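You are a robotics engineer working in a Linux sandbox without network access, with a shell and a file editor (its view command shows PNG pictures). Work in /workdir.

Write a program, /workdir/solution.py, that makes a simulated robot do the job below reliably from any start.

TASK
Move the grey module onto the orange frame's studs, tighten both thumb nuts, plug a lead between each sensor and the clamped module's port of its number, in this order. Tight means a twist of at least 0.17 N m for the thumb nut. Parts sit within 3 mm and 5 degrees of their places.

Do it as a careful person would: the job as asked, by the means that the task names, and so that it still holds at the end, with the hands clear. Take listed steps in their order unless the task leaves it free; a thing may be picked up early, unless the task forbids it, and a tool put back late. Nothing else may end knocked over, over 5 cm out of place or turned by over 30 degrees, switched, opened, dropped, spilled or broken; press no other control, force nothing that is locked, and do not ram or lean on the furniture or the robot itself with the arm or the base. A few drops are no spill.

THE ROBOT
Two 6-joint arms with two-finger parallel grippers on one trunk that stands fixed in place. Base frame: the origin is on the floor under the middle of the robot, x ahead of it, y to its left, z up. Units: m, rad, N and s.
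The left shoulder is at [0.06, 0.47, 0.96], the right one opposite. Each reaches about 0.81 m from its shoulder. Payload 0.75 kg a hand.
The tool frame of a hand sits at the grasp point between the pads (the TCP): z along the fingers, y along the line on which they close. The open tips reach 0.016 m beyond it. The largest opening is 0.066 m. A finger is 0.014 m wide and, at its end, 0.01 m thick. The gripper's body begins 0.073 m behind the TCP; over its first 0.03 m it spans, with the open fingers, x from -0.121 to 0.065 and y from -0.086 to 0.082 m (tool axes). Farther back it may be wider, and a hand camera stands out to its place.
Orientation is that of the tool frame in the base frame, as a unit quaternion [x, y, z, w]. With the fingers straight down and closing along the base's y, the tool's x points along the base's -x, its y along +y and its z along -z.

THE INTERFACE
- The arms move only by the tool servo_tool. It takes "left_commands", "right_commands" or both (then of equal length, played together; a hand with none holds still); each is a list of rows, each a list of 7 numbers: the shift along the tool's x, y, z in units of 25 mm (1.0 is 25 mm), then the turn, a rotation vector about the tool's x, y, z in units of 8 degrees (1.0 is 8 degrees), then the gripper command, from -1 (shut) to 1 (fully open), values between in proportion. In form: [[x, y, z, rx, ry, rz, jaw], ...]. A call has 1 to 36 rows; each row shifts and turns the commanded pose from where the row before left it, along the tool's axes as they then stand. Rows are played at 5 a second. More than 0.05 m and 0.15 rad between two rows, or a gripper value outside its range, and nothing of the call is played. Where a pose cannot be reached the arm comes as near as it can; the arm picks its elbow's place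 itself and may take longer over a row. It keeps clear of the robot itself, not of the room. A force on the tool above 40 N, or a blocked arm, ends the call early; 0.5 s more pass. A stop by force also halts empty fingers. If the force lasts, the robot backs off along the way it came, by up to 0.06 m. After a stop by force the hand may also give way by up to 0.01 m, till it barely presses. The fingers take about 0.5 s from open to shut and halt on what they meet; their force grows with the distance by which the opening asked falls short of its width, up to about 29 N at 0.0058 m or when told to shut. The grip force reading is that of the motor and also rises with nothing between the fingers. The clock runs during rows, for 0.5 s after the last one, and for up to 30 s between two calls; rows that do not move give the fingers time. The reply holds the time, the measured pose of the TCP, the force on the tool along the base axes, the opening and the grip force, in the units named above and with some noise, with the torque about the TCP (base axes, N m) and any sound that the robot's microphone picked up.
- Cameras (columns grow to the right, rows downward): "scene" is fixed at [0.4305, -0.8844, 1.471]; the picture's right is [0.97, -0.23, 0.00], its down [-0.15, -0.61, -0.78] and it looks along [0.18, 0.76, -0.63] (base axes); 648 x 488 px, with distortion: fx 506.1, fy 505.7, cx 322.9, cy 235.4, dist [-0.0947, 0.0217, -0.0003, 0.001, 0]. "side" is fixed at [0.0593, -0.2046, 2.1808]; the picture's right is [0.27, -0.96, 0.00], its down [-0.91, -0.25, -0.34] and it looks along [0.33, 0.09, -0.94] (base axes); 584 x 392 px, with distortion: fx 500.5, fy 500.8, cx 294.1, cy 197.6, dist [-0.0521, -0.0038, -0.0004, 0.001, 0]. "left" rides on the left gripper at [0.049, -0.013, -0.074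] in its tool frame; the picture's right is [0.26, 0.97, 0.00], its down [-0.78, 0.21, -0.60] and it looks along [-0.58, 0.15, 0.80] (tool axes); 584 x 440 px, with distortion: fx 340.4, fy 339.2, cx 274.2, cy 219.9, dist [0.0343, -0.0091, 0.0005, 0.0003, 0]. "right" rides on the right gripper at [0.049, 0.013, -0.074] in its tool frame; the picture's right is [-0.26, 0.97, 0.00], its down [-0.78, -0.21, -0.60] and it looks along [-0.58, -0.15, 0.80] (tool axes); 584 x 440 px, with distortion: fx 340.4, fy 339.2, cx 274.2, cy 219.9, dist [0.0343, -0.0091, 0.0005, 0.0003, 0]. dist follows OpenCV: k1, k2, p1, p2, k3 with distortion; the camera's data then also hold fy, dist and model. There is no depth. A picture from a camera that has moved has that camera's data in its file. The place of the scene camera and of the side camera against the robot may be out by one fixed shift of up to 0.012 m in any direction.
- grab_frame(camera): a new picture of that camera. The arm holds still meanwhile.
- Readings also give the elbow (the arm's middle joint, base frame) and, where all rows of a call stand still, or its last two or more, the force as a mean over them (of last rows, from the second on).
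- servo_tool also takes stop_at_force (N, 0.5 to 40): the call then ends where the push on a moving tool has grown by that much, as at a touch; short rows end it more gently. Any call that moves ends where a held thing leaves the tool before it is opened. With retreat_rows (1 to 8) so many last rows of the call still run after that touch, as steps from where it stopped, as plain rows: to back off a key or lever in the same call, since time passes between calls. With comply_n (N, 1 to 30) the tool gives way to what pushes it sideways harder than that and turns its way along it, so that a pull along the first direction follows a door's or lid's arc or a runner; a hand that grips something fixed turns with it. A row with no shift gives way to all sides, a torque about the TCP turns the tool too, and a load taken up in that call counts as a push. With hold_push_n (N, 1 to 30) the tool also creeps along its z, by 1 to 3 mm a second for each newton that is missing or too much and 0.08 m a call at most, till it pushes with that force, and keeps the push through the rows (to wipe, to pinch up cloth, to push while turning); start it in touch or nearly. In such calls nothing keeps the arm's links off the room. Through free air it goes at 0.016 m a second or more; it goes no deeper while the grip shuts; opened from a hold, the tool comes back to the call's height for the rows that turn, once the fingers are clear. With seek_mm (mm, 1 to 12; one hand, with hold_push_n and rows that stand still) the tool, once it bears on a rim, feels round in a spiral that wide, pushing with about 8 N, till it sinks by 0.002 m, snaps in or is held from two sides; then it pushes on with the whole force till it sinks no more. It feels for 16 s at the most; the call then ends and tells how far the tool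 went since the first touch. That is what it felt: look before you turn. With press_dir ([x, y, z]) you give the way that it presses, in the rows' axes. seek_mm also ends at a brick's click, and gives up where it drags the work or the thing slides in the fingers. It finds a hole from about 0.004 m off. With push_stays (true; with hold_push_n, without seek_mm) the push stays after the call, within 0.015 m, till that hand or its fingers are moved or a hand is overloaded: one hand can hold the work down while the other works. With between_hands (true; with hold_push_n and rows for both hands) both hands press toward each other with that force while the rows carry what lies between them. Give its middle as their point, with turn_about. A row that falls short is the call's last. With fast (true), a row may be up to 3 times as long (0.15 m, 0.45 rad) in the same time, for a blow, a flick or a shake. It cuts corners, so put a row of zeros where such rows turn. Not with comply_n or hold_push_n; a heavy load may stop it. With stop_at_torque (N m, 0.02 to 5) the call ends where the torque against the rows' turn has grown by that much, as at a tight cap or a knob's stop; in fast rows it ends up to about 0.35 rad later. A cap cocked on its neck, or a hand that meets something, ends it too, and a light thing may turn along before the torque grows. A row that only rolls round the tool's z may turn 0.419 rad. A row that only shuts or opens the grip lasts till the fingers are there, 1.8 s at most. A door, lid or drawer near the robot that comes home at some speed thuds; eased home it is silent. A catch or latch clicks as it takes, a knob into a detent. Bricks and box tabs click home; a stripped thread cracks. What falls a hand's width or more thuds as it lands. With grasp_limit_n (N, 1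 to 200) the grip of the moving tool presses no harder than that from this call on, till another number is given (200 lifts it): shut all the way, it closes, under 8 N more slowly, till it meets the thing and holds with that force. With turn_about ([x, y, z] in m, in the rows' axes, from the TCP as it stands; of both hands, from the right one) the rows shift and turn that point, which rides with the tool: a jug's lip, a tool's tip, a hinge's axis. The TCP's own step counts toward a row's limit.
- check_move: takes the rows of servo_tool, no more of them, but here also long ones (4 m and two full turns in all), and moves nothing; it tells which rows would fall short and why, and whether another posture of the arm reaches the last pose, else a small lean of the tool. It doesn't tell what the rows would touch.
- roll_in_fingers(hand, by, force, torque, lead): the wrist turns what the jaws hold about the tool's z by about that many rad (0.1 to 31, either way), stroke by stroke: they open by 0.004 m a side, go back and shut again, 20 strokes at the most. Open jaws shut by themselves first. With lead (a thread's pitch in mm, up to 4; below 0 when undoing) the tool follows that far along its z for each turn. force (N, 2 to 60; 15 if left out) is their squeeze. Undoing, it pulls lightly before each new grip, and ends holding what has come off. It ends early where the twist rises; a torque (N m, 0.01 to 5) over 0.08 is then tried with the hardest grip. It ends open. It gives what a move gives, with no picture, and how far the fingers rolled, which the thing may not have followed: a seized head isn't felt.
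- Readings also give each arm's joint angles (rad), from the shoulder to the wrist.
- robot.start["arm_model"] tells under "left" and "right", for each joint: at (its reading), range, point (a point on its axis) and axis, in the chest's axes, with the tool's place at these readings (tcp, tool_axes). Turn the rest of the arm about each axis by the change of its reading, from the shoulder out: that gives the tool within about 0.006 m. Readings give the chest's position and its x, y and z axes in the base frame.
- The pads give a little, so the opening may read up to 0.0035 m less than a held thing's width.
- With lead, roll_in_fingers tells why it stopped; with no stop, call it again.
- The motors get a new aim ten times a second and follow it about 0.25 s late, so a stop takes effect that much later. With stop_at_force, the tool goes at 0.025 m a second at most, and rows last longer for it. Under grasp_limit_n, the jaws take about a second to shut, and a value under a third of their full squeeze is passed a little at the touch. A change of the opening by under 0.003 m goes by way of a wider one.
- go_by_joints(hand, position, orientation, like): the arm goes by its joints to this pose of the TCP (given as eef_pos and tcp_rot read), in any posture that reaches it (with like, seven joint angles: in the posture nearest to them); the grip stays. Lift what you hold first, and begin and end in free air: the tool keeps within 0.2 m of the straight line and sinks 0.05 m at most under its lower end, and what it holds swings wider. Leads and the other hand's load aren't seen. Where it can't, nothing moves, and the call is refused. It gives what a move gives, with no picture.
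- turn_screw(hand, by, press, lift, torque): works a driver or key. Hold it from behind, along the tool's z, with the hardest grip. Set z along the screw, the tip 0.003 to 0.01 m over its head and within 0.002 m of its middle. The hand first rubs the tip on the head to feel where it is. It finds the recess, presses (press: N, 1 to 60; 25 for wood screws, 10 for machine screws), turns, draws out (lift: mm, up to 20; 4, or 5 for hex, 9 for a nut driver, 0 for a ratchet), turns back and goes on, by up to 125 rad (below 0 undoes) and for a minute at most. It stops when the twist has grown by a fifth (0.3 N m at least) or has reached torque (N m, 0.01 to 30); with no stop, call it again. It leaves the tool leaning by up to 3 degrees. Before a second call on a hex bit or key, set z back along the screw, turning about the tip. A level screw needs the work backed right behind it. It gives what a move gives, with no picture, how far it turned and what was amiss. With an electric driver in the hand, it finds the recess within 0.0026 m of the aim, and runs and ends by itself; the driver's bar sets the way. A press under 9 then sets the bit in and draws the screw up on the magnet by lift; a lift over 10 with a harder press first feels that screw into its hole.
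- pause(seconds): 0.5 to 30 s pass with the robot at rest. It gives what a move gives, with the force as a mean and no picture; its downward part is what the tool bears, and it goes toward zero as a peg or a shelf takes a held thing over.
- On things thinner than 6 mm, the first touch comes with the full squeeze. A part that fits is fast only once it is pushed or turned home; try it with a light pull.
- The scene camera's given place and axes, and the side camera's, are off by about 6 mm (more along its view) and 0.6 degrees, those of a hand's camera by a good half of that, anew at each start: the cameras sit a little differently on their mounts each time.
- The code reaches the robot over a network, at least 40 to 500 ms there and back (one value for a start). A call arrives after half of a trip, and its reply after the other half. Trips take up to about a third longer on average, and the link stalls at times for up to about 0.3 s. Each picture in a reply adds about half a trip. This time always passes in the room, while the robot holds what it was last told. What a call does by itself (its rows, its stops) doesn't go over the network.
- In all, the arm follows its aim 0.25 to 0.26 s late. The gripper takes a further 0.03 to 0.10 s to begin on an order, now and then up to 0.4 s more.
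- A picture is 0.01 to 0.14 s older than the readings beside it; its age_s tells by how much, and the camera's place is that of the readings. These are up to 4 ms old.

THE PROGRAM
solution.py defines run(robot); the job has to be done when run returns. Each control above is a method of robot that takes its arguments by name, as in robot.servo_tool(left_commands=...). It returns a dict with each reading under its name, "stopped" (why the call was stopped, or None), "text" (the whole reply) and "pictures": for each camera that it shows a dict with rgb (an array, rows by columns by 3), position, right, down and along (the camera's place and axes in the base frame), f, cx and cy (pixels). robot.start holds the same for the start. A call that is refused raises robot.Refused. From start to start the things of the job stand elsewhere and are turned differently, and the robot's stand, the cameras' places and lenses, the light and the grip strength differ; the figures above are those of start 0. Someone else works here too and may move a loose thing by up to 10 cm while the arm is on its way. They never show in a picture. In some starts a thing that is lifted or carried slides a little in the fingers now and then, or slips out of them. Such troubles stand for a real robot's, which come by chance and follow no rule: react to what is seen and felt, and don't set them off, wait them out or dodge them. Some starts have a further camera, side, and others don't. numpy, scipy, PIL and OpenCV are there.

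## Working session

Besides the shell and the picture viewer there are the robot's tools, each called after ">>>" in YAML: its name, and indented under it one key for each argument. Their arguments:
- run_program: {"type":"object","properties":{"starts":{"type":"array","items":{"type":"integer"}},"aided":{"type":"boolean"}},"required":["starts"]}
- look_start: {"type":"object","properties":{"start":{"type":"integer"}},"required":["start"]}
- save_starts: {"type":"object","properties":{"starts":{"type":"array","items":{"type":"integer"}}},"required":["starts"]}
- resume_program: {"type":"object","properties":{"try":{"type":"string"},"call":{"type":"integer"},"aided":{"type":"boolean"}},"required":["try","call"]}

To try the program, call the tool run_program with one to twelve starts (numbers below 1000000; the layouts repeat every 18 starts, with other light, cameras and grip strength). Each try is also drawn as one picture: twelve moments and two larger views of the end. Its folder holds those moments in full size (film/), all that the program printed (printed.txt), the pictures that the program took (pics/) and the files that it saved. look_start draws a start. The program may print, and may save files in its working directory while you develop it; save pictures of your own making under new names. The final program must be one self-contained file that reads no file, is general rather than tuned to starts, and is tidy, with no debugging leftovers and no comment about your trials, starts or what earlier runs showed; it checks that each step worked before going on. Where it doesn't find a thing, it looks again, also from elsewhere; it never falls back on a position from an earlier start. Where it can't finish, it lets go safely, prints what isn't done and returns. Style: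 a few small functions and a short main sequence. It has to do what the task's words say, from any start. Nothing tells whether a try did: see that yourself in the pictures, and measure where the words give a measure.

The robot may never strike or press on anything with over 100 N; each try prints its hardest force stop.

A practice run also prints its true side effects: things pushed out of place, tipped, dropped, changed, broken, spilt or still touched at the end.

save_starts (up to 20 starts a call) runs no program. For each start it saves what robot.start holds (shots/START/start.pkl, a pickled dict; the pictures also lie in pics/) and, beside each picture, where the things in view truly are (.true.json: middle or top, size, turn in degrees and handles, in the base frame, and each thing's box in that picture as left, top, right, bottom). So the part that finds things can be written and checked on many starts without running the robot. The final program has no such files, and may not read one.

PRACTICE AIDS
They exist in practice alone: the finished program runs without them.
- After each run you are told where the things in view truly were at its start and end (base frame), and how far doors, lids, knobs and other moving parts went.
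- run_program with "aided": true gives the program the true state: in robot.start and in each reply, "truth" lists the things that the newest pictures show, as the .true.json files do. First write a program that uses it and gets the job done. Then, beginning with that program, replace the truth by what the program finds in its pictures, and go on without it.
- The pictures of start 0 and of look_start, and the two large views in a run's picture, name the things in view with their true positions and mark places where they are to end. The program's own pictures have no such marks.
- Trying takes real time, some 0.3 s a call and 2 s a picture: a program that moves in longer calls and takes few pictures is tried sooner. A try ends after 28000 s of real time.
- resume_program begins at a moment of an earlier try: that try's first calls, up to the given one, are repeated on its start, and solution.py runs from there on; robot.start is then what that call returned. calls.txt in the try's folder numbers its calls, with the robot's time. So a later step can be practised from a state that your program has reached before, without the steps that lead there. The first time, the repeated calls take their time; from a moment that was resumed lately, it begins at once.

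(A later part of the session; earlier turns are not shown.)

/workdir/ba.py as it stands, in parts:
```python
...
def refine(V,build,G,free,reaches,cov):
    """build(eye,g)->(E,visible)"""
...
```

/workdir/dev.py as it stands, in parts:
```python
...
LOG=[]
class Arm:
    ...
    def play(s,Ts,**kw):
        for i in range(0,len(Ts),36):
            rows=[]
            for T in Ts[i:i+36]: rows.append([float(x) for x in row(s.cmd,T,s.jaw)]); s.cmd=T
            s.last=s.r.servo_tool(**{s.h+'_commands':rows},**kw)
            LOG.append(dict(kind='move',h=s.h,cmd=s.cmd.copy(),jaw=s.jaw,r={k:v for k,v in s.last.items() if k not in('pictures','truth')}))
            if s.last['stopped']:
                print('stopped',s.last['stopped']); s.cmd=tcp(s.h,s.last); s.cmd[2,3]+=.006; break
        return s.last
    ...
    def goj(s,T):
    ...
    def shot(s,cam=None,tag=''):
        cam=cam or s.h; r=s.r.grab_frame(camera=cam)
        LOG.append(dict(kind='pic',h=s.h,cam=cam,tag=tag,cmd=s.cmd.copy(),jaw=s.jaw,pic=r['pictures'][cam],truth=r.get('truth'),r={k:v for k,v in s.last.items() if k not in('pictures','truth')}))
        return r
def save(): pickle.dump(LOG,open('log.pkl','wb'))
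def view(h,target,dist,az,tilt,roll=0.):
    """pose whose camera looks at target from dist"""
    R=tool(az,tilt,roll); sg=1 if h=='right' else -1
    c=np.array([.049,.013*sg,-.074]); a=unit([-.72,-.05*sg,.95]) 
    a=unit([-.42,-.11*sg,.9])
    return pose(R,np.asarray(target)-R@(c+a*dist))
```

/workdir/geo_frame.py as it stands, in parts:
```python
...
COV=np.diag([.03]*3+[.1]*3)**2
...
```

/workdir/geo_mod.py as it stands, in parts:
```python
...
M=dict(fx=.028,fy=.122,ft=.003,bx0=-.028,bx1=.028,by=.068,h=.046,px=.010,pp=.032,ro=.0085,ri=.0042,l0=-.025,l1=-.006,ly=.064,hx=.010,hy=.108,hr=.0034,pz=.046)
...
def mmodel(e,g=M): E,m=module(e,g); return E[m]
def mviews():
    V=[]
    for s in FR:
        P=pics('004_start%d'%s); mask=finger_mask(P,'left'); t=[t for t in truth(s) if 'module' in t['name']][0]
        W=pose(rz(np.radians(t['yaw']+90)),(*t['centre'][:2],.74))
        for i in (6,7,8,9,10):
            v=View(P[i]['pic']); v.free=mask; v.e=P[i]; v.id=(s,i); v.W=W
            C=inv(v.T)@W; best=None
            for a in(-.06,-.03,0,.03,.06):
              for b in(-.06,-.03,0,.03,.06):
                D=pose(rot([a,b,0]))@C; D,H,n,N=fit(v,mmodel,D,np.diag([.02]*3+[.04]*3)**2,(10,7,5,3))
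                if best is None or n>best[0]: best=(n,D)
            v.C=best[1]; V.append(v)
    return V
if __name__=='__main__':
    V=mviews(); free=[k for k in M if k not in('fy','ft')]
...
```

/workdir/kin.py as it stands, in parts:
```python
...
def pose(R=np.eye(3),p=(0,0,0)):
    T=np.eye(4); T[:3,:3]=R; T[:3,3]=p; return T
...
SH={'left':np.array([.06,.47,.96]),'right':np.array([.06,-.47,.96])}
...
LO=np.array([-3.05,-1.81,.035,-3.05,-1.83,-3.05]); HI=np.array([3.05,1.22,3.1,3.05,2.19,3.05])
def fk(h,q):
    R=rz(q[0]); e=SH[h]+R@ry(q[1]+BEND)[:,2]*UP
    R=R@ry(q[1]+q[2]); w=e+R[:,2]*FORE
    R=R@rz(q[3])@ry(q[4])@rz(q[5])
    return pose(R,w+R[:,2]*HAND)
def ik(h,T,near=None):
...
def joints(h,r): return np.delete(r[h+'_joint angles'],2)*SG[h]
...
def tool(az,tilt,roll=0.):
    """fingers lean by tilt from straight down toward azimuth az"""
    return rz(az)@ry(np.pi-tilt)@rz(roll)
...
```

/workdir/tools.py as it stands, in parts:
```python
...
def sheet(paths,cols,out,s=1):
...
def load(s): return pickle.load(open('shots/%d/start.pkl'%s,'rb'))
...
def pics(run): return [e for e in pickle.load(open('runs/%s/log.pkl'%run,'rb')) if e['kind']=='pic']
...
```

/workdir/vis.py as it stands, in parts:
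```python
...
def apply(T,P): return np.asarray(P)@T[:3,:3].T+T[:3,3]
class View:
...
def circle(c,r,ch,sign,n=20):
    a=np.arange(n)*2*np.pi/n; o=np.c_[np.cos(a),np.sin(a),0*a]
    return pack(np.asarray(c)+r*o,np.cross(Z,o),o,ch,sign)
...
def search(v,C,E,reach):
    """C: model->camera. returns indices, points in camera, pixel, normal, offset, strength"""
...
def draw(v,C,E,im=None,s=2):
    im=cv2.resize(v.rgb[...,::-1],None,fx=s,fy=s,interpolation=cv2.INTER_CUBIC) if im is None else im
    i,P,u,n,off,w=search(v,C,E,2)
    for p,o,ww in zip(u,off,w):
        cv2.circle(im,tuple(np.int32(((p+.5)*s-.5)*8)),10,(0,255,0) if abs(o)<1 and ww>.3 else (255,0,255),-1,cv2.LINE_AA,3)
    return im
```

View /workdir/v/b.png

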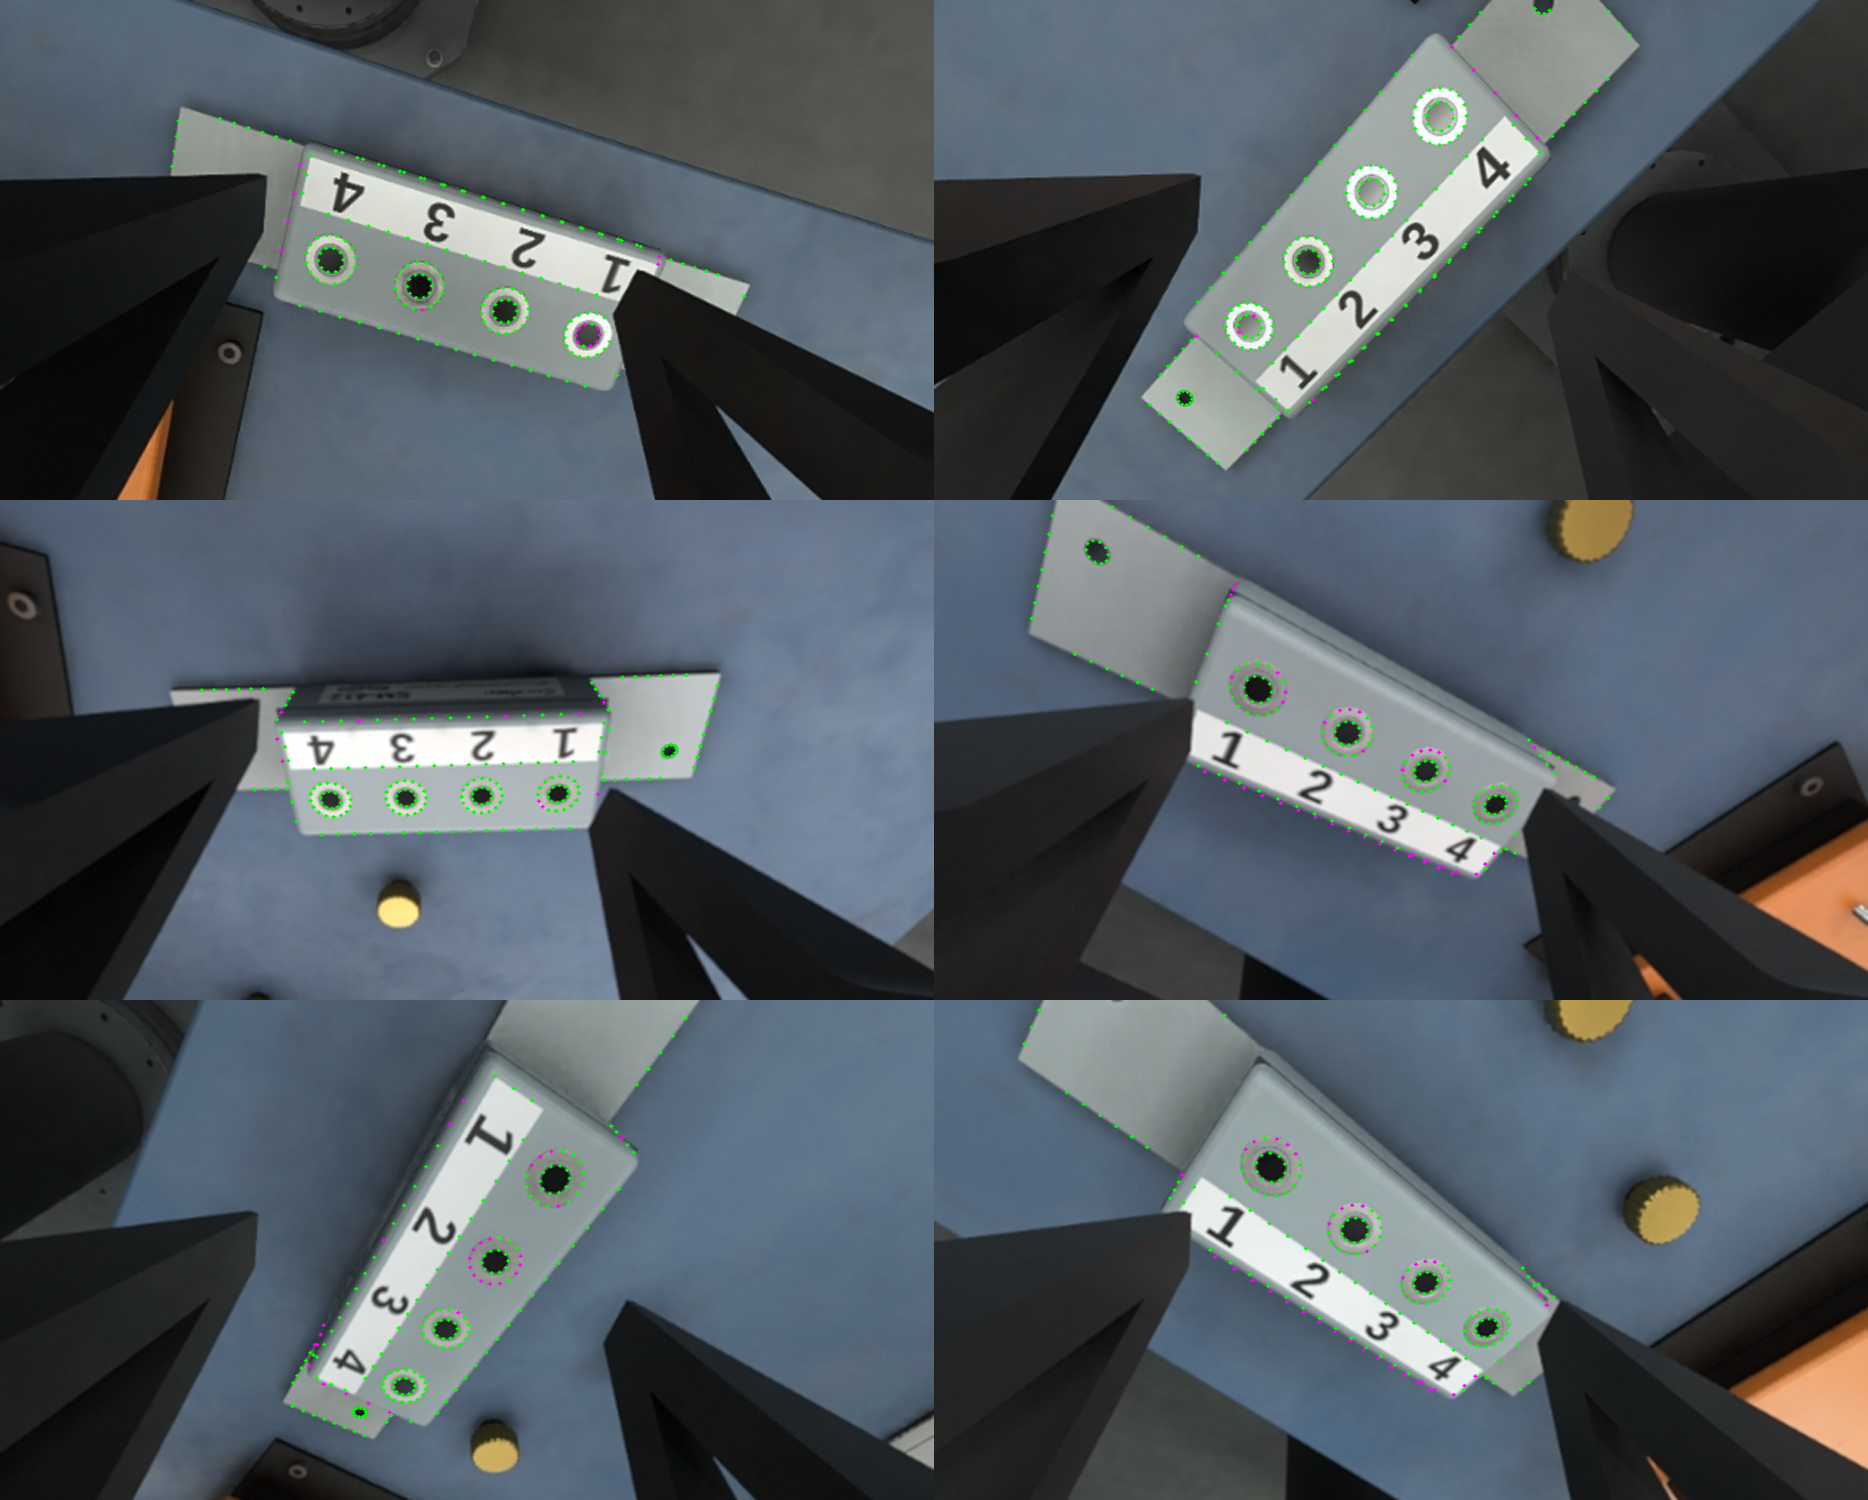

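```bash
cd /workdir; cat > t2.py <<'E'
import geo_mod
from geo_mod import *
M.update(fx=.026,by=.066,l0=-.0235,l1=-.006,ly=.062,px=.008,hx=.011,h=.045,pz=.045,bx0=-.027,bx1=.027)
V=mviews(); free=[k for k in M if k not in('fy','ft')]
M2=refine(V,module,M,free,(3,3,2,2,2,2,2,2,1.5,1.5,1.5),COV)
v=[v for v in V if v.id==(5,6)][0]; a=draw(v,v.C,mmodel(inv(v.C)[:3,3],M2),s=3)[250:700,300:1400]
v=[v for v in V if v.id==(5,10)][0]; b=draw(v,v.C,mmodel(inv(v.C)[:3,3],M2),s=3)[100:750,150:1250]
cv2.imwrite('v/b.png',np.vstack([a,b]))
E
python3 t2.py
```

```text
inlier, median [0.892 0.125] {'fx': 25.81, 'fy': 122.0, 'ft': 3.0, 'bx0': -27.4, 'bx1': 27.31, 'by': 65.72, 'h': 44.39, 'px': 7.7, 'pp': 32.02, 'ro': 8.5, 'ri': 4.31, 'l0': -23.47, 'l1': -7.23, 'ly': 62.21, 'hx': 10.9, 'hy': 108.01, 'hr': 3.35, 'pz': 44.55}
```

View /workdir/v/b.png

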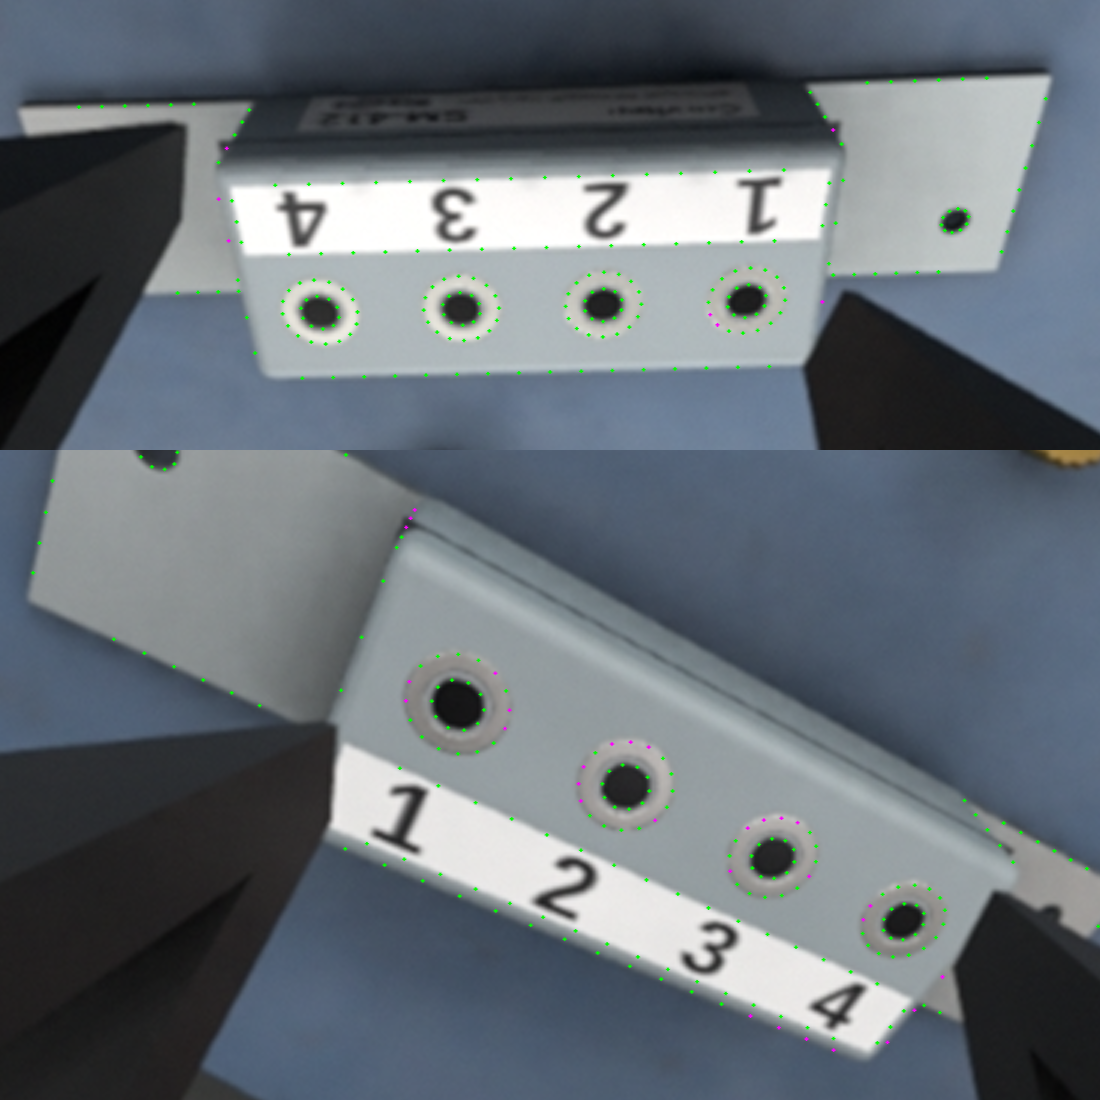

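```bash
cd /workdir
python3 -c "
from tools import *; from vis import *
P=pics('004_start11')
def g(e,grid):
    im=(255*(e['pic']['rgb']/255.)**.55).astype(np.uint8); im=cv2.resize(im[...,::-1],None,fx=1.6,fy=1.6,interpolation=cv2.INTER_CUBIC)
    v=View(e['pic']); C=inv(v.T)@tcp(e['h'],e['r']); w=e['r'][e['h']+'_gripper_width']/2
    print(e['jaw'],w*2)
    for s in(1,-1):
        for z in(.016,0,-.02,-.04):
            for x in(-.007,.007):
                u=v.pix(apply(C,[x,s*w,z]))*1.6; cv2.circle(im,tuple(np.int32(u)),3,(0,255,255) if x>0 else (0,0,255),-1)
    return im
sheet([g(P[i],0) for i in(30,32,33,34)],2,'v/b.png')
"
```

```text
1 0.066
0 0.0332
-0.5 0.017
-1 0.0002
```

View /workdir/v/b.png

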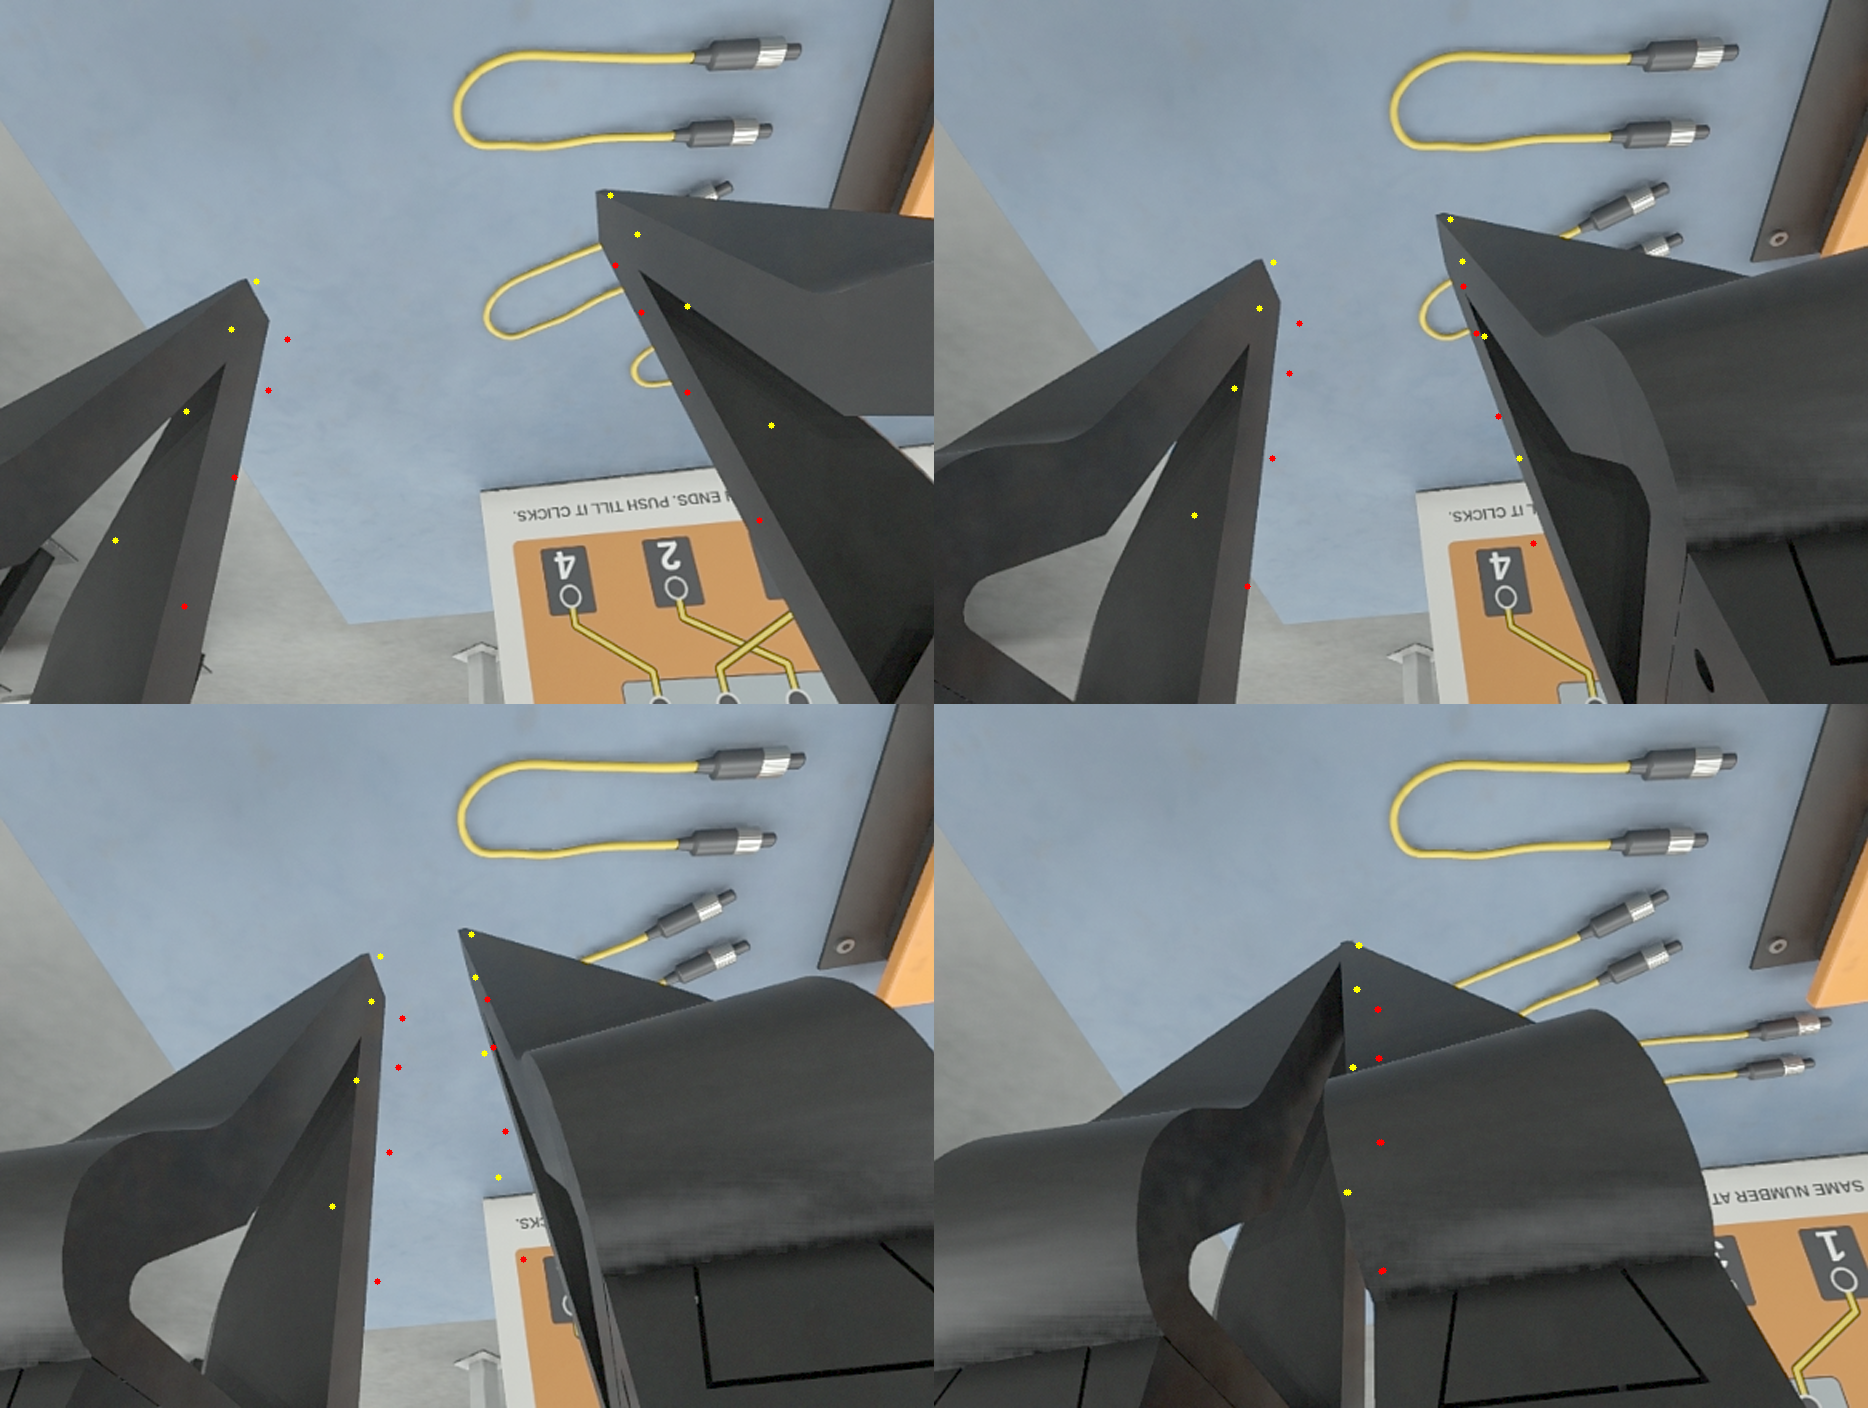

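```bash
cd /workdir; cat > geo_fing.py <<'E'
from tools import *; from vis import *
from scipy.optimize import least_squares
FG=dict(a=.005,zt=.016,b=.02,t0=.002,ox=.02,oy=.018,x0=0.,y0=0.)
def fingers(w,g=FG,side=1):
    o=type('g',(),g); E=[]
    for s in(1,-1):
        y=s*(w/2+o.y0)
        E+=[seg((o.x0-o.a,y,o.zt),(o.x0+o.a,y,o.zt),Z,LIGHT,-1,5),seg((o.x0-o.a,y,o.zt),(o.x0-o.b,y,-.04),-X,LIGHT,-1,20),
            seg((o.x0+o.a,y+s*o.t0,o.zt),(o.x0+o.ox,y+s*o.oy,-.03),X+s*Y+Z,LIGHT,-1,24)[:16]]
    return np.vstack(E)
NOM={h:pose(Rot.from_matrix(np.array([[-.2555*s,.9668,0],[-.776,-.205*s,-.5965],[-.5767,-.1524*s,.8026]]).T).as_matrix(),(.0485,.013*s,-.074)) for h,s in(('right',1),('left',-1))}
if __name__=='__main__':
    S=[]
    for s in range(18):
        d=load(s)
        for h in NOM:
            V=[(View(d['pictures'][h]),d[h+'_gripper_width'])]
            if s in(4,5,11):
                V=[(View(e['pic']),e['r'][h+'_gripper_width']) for e in pics('004_start%d'%s) if e['cam']==h and e['tag']=='jaw' and e['jaw']>=0]
            S.append(dict(s=s,h=h,V=V,C=inv(NOM[h])))
    cov=np.diag([.003]*3+[.006]*3)**2; keys=['a','zt','b','ox','oy','x0']; G=dict(FG)
    for it,reach in enumerate((25,20,14,10,6,4,3,2,2,2)):
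        obs=[]
        for c in S:
            for v,w in c['V']:
                i,P,u,n,off,ww=search(v,c['C'],fingers(w,G),reach); obs.append((c,v,w,i,u+n*off[:,None],n,ww/(1+(off/max(1,reach/2))**2)))
        def res(x):
            g=dict(G); g.update(zip(keys,x[:len(keys)])); R=[]
            for k,c in enumerate(S): c['x']=x[len(keys)+6*k:][:6]; c['D']=inv(NOM[c['h']]@pose(rot(c['x'][3:]),c['x'][:3])); R.append(c['x']/np.sqrt(np.diag(cov)))
            for c,v,w,i,u,n,ww in obs: R.append(((v.pix(apply(c['D'],fingers(w,g)[i,:3]))-u)*n).sum(1)*np.sqrt(ww))
            return np.concatenate(R)
        if it==0: x=np.r_[[G[k] for k in keys],np.zeros(6*len(S))]
        r0=res(x); J=np.zeros((len(r0),len(x)))
        own=np.concatenate([np.repeat(np.arange(len(S)),6)]+[np.full(len(o[3]),[id(c) for c in S].index(id(o[0]))) for o in obs])
        for k in range(len(keys)): d=np.zeros(len(x)); d[k]=1e-6; J[:,k]=(res(x+d)-r0)/1e-6
        for k in range(6):
            d=np.zeros(len(x)); d[len(keys)+k::6]=1e-6; J[np.arange(len(r0)),len(keys)+6*own+k]=(res(x+d)-r0)/1e-6
        x=x-np.linalg.lstsq(J,r0,rcond=None)[0]; r=res(x); G.update(zip(keys,x[:len(keys)]))
        for c in S: c['C']=c['D']
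    print(np.median(np.abs(r)),{k:round(float(G[k])*1000,2) for k in G})
    A=np.array([c['x'] for c in S]); np.set_printoptions(precision=1,suppress=True,linewidth=150); print(A[:,:3].T*1000, A[:,:3].std(0)*1000,np.degrees(A[:,3:].std(0)))
    sheet([draw(v,c['C'],fingers(w,G),s=1) for c in S for v,w in c['V'][-1:] if c['s'] in(1,4,7)],3,'v/b.png')
E
time python3 geo_fing.py
```

```text
0.23467529826570221 {'a': 4.92, 'zt': 17.88, 'b': 14.34, 't0': 2.0, 'ox': 17.35, 'oy': 13.54, 'x0': 2.52, 'y0': 0.0}
[[-1.7  2.9 -2.7  5.  -4.   1.2 -4.   2.5 -2.9  0.2 -1.   2.7 -3.5  3.1 -3.7  1.2  0.1  2.4 -3.3  2.  -3.4  3.2 -0.4  2.1 -3.8  1.6 -3.5  3.5 -3.
   3.4 -2.8  4.4 -0.4  5.3 -2.2  4.4]
 [-1.4  0.9 -1.4 -1.8 -0.5  2.7  2.1 -2.   2.2  2.5  0.3  0.5  0.4  1.1  2.8  0.8  7.   1.1  0.1 -0.5 -0.6  1.   1.7 -2.1  2.  -0.1  1.8 -1.5 -0.2
   0.7 -2.2  1.3  0.1  0.9  1.7 -0.6]
 [ 0.2 -2.   1.9  3.6  4.2 -2.6  4.2  0.4  1.3  5.5 -5.9  0.   7.3  0.4  0.4 -3.3 -8.7 -3.7 -0.7  2.5 -4.   6.9 -0.2  4.8  4.5  2.5 -0.7  0.7  4.
   1.1  2.8 -0.6 -3.5  1.3 -6.3 -3.2]] [3.  1.8 3.7] [0.3 1.4 0.5]
real	0m11.782s
user	0m12.380s
sys	0m0.625s
```

View /workdir/v/b.png

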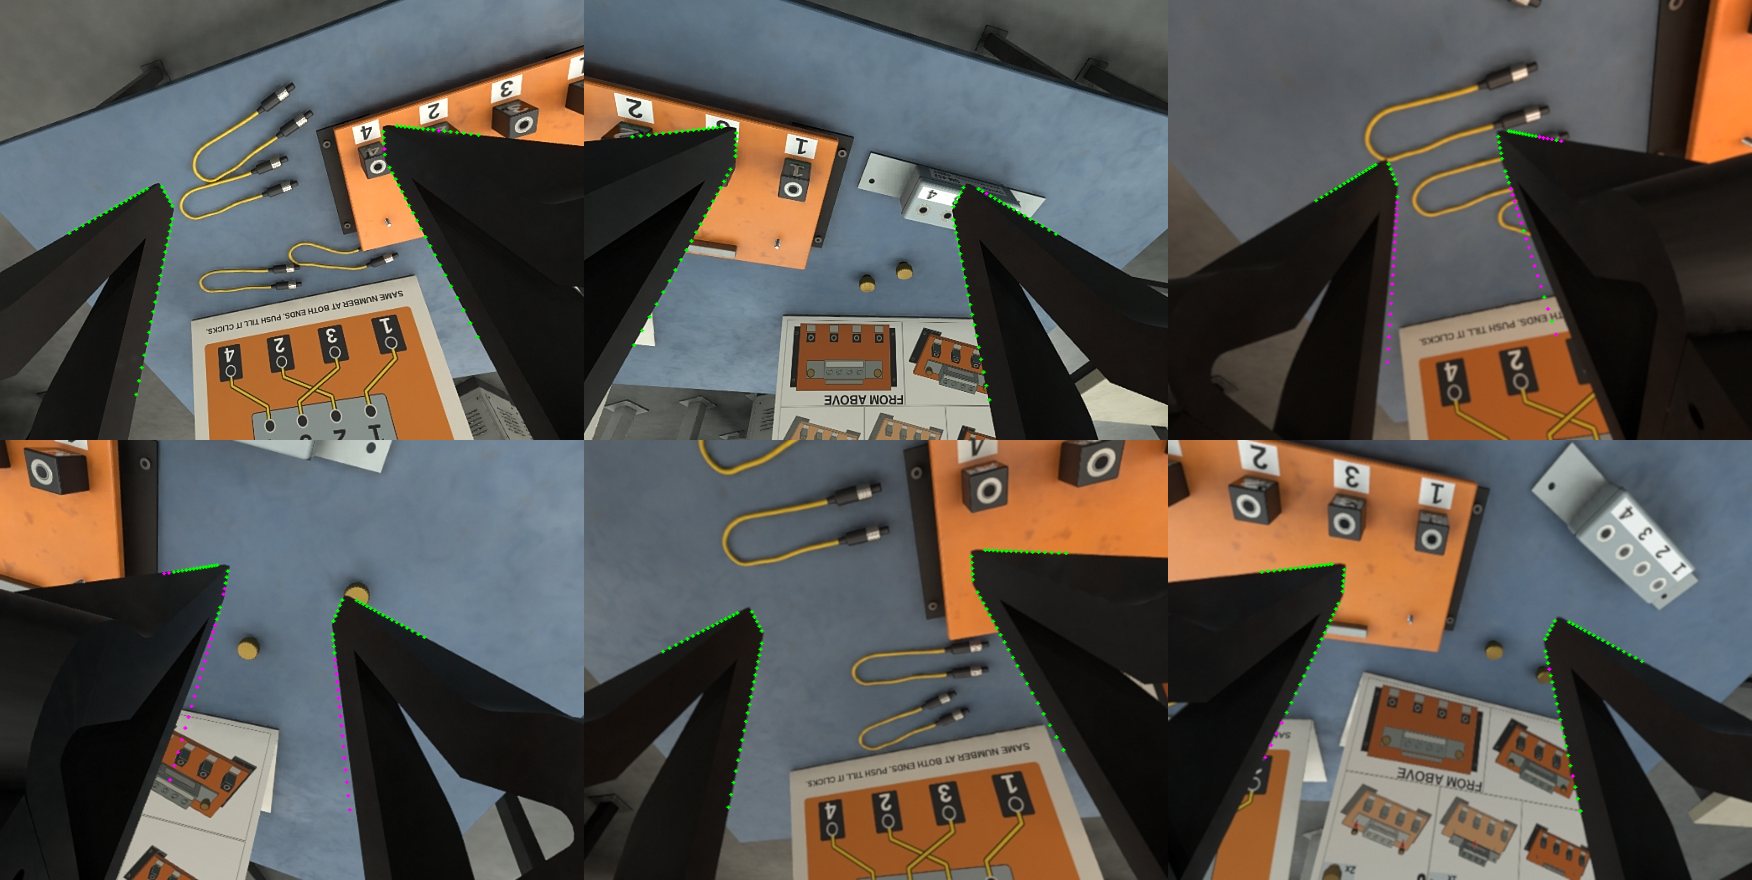

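```bash
cd /workdir; python3 - <<'E'
s=open('geo_fing.py').read()
s=s.replace("x0=0.,y0=0.)","x0=0.,y0=0.,yb=.002,xs=0.,bs=0.,os=0.,k=1.)")
s=s.replace("y=s*(w/2+o.y0)","y=s*(w/2*o.k+o.y0); o.x0=g['x0']+s*o.xs")
s=s.replace("(o.x0-o.b,y,-.04)","(o.x0-o.b+s*o.bs,y+s*o.yb,-.04)").replace("(o.x0+o.ox,","(o.x0+o.ox+s*o.os,")
s=s.replace("keys=['a','zt','b','ox','oy','x0']","keys=['a','zt','b','ox','oy','x0','yb','xs','bs','os','y0','t0']")
s=s.replace("x=x-np.linalg.lstsq(J,r0,rcond=None)[0]","x=x-np.linalg.solve(J.T@J+np.eye(len(x))*1e3,J.T@r0)").replace("(25,20,14,10,6,4,3,2,2,2)","(25,20,14,10,10,8,8,6,6,4,3,2,2,2)")
open('geo_fing.py','w').write(s)
E
python3 geo_fing.py
```

```text
0.07468889710618247 {'a': 4.86, 'zt': 17.33, 'b': 25.51, 't0': 2.47, 'ox': 14.51, 'oy': 22.39, 'x0': 2.68, 'y0': -0.03, 'yb': 5.68, 'xs': 0.01, 'bs': 0.12, 'os': 0.03, 'k': 1000.0}
[[ 2.2 -0.4  0.8  2.5 -1.1 -2.5 -1.2 -0.6 -1.  -1.8  3.2  1.2 -0.7 -0.1 -0.6 -2.6  3.  -1.1  0.1 -1.5 -0.3  0.3  1.9 -0.2 -0.8 -2.  -0.3  0.4  0.1
   0.3  0.7  1.6  3.4  2.9  1.2  1.6]
 [-2.4  0.2 -2.3 -2.4 -1.   2.   2.1 -2.7  1.6  2.3 -1.4 -0.9  0.4  0.7  2.5 -0.   6.7  0.4 -0.6 -1.1 -1.5  1.1  0.4 -3.6  2.  -0.6  1.4 -2.5 -0.5
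   0.2 -3.   0.7 -0.6  0.5  0.9 -1.7]
 [ 0.  -2.6  1.6  3.2  3.9 -3.   3.9 -0.3  0.5  4.8 -6.4 -1.   7.3 -0.1  0.  -3.7 -9.7 -4.2 -1.1  2.2 -4.7  6.9 -1.2  4.1  4.3  2.3 -1.1  0.3  3.6
   0.7  2.6 -1.1 -3.9  0.8 -6.9 -3.9]] [1.6 2.  3.8] [0.2 0.2 0.2]
```

```bash
cd /workdir
cat > solution.py <<'E'
import sys; sys.path.insert(0,'/workdir')
from dev import *
D=np.radians
FR={0:(.549,-.039),4:(.436,.003),11:(.45,.052),17:(.499,-.105)}
PTS=np.array([[0,.04,.017],[0,-.04,.017],[.065,0,-.073],[-.121,.03,-.08],[-.121,-.03,-.08],[.04,.086,-.073],[.04,-.086,-.073],[-.04,.086,-.073],[-.04,-.086,-.073],[0,0,-.24]])
def run(robot):
    A={h:Arm(robot,h) for h in SH}; rng=np.random.default_rng(1)
    m=[t for t in robot.start['truth'] if 'module' in t['name']][0]['centre'][0]
    F=np.array([*FR[{.513:0,.314:4,.364:11,.444:17}[m]],.78])
    for h in SH: LOG.append(dict(kind='pic',h=h,cam=h,tag='start',jaw=1,pic=robot.start['pictures'][h],r={k:v for k,v in robot.start.items() if k not in('pictures','truth')}))
    def clear(T):
        P=PTS@T[:3,:3].T+T[:3,3]
        return P[:,2].min()>.84 and (P[:,0]<F[0]+.13+.4*(P[:,2]-.78)).all()
    try:
        park={'left':pose(tool(0,0),[.3,.42,1.0]),'right':pose(tool(0,0),[.3,-.42,1.0])}
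        for h in SH: A[h].goj(park[h])
        for h,a in A.items():
            n=0
            while n<30:
                tg=F+rng.uniform([-.08,-.1,0],[.06,.1,0]); d=tg-SH[h]
                T=view(h,tg,rng.uniform(.16,.32),np.arctan2(d[1],d[0])+rng.uniform(-.8,.8),rng.uniform(-.1,1.3),rng.uniform(-3,3))
                q0=ik(h,a.cmd,joints(h,a.last)); q=ik(h,T,q0)
                if q is None or q[4]<.25 or (q<LO+.1).any() or (q>HI-.1).any() or not all(clear(fk(h,q0+(q-q0)*t)) for t in np.linspace(.1,1,15)): continue
                a.goj(T); a.shot(tag='cal'); n+=1
                if n%5==0:
                    dq=rng.choice([-1,1],6)*.04; dq[1]=abs(dq[1])*-1
                    for s in(1,-1):
                        a.play([fk(h,q+s*dq*k) for k in(.5,1,1,.5,0,0)]); a.shot(tag='back')
            a.goj(park[h])
        A['left'].goj(pose(tool(-1.3,D(50),np.pi-.2),[.38,.12,1.02]))
        A['right'].goj(pose(tool(0,0,0),[.42,-.1,.87])); A['left'].shot(tag='hand')
        A['right'].goj(pose(tool(0,0,1.57),[.42,-.1,.87])); A['left'].shot(tag='hand')
        A['right'].goj(pose(tool(0,0,-1.57),[.42,-.1,.87])); A['left'].shot(tag='hand')
    finally: save()
E
```

```text
(no output)
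```

>>> run_program:
  starts: [0,4,11]
  aided: true

```text
start 0: the program crashed; ended at 276 s after 130 calls; force stops 2, the hardest at 40 N; side effects: none; picture: runs/006_start0/film.png
truly, at the start (base frame, m): small electronic module middle [0.513, 0.278, 0.763], turned -82.0 degrees; thumb nut middle [0.64, 0.387, 0.75], turned -145.0 degrees; thumb nut middle [0.655, 0.264, 0.75], turned -114.0 degrees; sensor lead middle [0.403, -0.426, 0.743]; lead plug middle [0.379, -0.334, 0.747], turned 178.0 degrees; lead plug middle [0.419, -0.333, 0.747], turned -179.0 degrees; sensor lead middle [0.482, -0.385, 0.743]; lead plug middle [0.478, -0.29, 0.747], turned 166.0 degrees; lead plug middle [0.517, -0.297, 0.747], turned 169.0 degrees; sensor lead middle [0.57, -0.436, 0.743]; lead plug middle [0.561, -0.341, 0.747], turned 169.0 degrees; lead plug middle [0.601, -0.346, 0.747], turned 172.0 degrees; sensor lead middle [0.672, -0.354, 0.743]; lead plug middle [0.663, -0.26, 0.747], turned 169.0 degrees; lead plug middle [0.703, -0.265, 0.747], turned 172.0 degrees
truly, at the end (base frame, m): small electronic module middle [0.513, 0.278, 0.763], turned -82.0 degrees; thumb nut middle [0.64, 0.387, 0.75], turned -145.0 degrees; thumb nut middle [0.655, 0.264, 0.75], turned -114.0 degrees; sensor lead middle [0.403, -0.426, 0.743]; lead plug middle [0.379, -0.334, 0.747], turned 178.0 degrees; lead plug middle [0.419, -0.333, 0.747], turned -179.0 degrees; sensor lead middle [0.482, -0.385, 0.743]; lead plug middle [0.478, -0.29, 0.747], turned 166.0 degrees; lead plug middle [0.517, -0.297, 0.747], turned 169.0 degrees; sensor lead middle [0.57, -0.436, 0.743]; lead plug middle [0.561, -0.341, 0.747], turned 169.0 degrees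; lead plug middle [0.601, -0.346, 0.747], turned 172.0 degrees; sensor lead middle [0.672, -0.354, 0.743]; lead plug middle [0.663, -0.26, 0.747], turned 169.0 degrees; lead plug middle [0.703, -0.265, 0.747], turned 172.0 degrees; leaflet middle [0.807, 0.175, 0.873], turned -95.0 degrees
stopped stopped in row 32 (right hand): the force on the tool passed its limit at 40 N (the readings are from after the stop); the commanded pose is now the measured one
stopped stopped in row 2 (right hand): the force on the tool passed its limit at 40 N (the readings are from after the stop); the commanded pose is now the measured one
Traceback (most recent call last):
  File "solution.py", line 28, in run
    a.play([fk(h,q+s*dq*k) for k in(.5,1,1,.5,0,0)]); a.shot(tag='back')
    ~~~~~~^^^^^^^^^^^^^^^^^^^^^^^^^^^^^^^^^^^^^^^^^^
  File "/workdir/dev.py", line 13, in play
    s.last=s.r.servo_tool(**{s.h+'_commands':rows},**kw)
           ~~~~~~~~~~~~~~^^^^^^^^^^^^^^^^^^^^^^^^^^^^^^^
Refused: row 1 steps farther than a row can; nothing moved

start 4: the program ran to its end; ended at 342 s after 181 calls; force stops 0; side effects: none; picture: runs/006_start4/film.png
truly, at the start (base frame, m): small electronic module middle [0.314, 0.247, 0.763], turned -90.0 degrees; thumb nut middle [0.444, 0.385, 0.75], turned -88.0 degrees; thumb nut middle [0.54, 0.29, 0.75], turned -38.0 degrees; sensor lead middle [0.287, -0.363, 0.748]; lead plug middle [0.303, -0.273, 0.749], turned -22.0 degrees; lead plug middle [0.333, -0.285, 0.747], turned -37.0 degrees; sensor lead middle [0.42, -0.387, 0.743]; lead plug middle [0.396, -0.298, 0.747], turned 3.0 degrees; lead plug middle [0.437, -0.292, 0.747], turned 3.0 degrees; sensor lead middle [0.5, -0.366, 0.743]; lead plug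 middle [0.471, -0.275, 0.747], turned -178.0 degrees; lead plug middle [0.51, -0.271, 0.747], turned -175.0 degrees; sensor lead middle [0.574, -0.28, 0.743]; lead plug middle [0.61, -0.192, 0.747], turned 142.0 degrees; lead plug middle [0.643, -0.214, 0.747], turned 145.0 degrees
truly, at the end (base frame, m): small electronic module middle [0.314, 0.247, 0.763], turned -90.0 degrees; thumb nut middle [0.444, 0.385, 0.75], turned -88.0 degrees; thumb nut middle [0.54, 0.29, 0.75], turned -38.0 degrees; sensor lead middle [0.287, -0.363, 0.748]; lead plug middle [0.303, -0.273, 0.749], turned -22.0 degrees; lead plug middle [0.333, -0.285, 0.747], turned -37.0 degrees; sensor lead middle [0.42, -0.387, 0.743]; lead plug middle [0.396, -0.298, 0.747], turned 3.0 degrees; lead plug middle [0.437, -0.292, 0.747], turned 3.0 degrees; sensor lead middle [0.5, -0.366, 0.743]; lead plug middle [0.471, -0.275, 0.747], turned -178.0 degrees; lead plug middle [0.51, -0.271, 0.747], turned -175.0 degrees; sensor lead middle [0.574, -0.28, 0.743]; lead plug middle [0.61, -0.192, 0.747], turned 142.0 degrees; lead plug middle [0.643, -0.214, 0.747], turned 145.0 degrees; leaflet middle [0.784, 0.156, 0.873], turned -82.0 degrees

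start 11: the program ran to its end; ended at 306 s after 180 calls; force stops 0; side effects: none; picture: runs/006_start11/film.png
truly, at the start (base frame, m): small electronic module middle [0.364, 0.373, 0.763], turned -84.0 degrees; thumb nut middle [0.467, 0.38, 0.75], turned 92.0 degrees; thumb nut middle [0.451, 0.295, 0.75], turned -77.0 degrees; sensor lead middle [0.307, -0.282, 0.743]; lead plug middle [0.305, -0.187, 0.747], turned 165.0 degrees; lead plug middle [0.344, -0.195, 0.747], turned 168.0 degrees; sensor lead middle [0.403, -0.284, 0.743]; lead plug middle [0.396, -0.19, 0.747], turned 167.0 degrees; lead plug middle [0.436, -0.196, 0.747], turned 170.0 degrees; sensor lead middle [0.531, -0.29, 0.743]; lead plug middle [0.479, -0.211, 0.747], turned -163.0 degrees; lead plug middle [0.517, -0.196, 0.747], turned -160.0 degrees; sensor lead middle [0.616, -0.178, 0.743]; lead plug middle [0.593, -0.086, 0.747], turned 178.0 degrees; lead plug middle [0.633, -0.084, 0.747], turned -179.0 degrees
truly, at the end (base frame, m): small electronic module middle [0.364, 0.373, 0.763], turned -84.0 degrees; thumb nut middle [0.467, 0.38, 0.75], turned 92.0 degrees; thumb nut middle [0.451, 0.295, 0.75], turned -77.0 degrees; sensor lead middle [0.307, -0.282, 0.743]; lead plug middle [0.305, -0.187, 0.747], turned 165.0 degrees; lead plug middle [0.344, -0.195, 0.747], turned 168.0 degrees; sensor lead middle [0.403, -0.284, 0.743]; lead plug middle [0.396, -0.19, 0.747], turned 167.0 degrees; lead plug middle [0.436, -0.196, 0.747], turned 170.0 degrees; sensor lead middle [0.531, -0.29, 0.743]; lead plug middle [0.479, -0.211, 0.747], turned -163.0 degrees; lead plug middle [0.517, -0.196, 0.747], turned -160.0 degrees; sensor lead middle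 [0.616, -0.178, 0.743]; lead plug middle [0.593, -0.086, 0.747], turned 178.0 degrees; lead plug middle [0.633, -0.084, 0.747], turned -179.0 degrees; leaflet middle [0.719, 0.307, 0.873], turned -86.0 degrees
```

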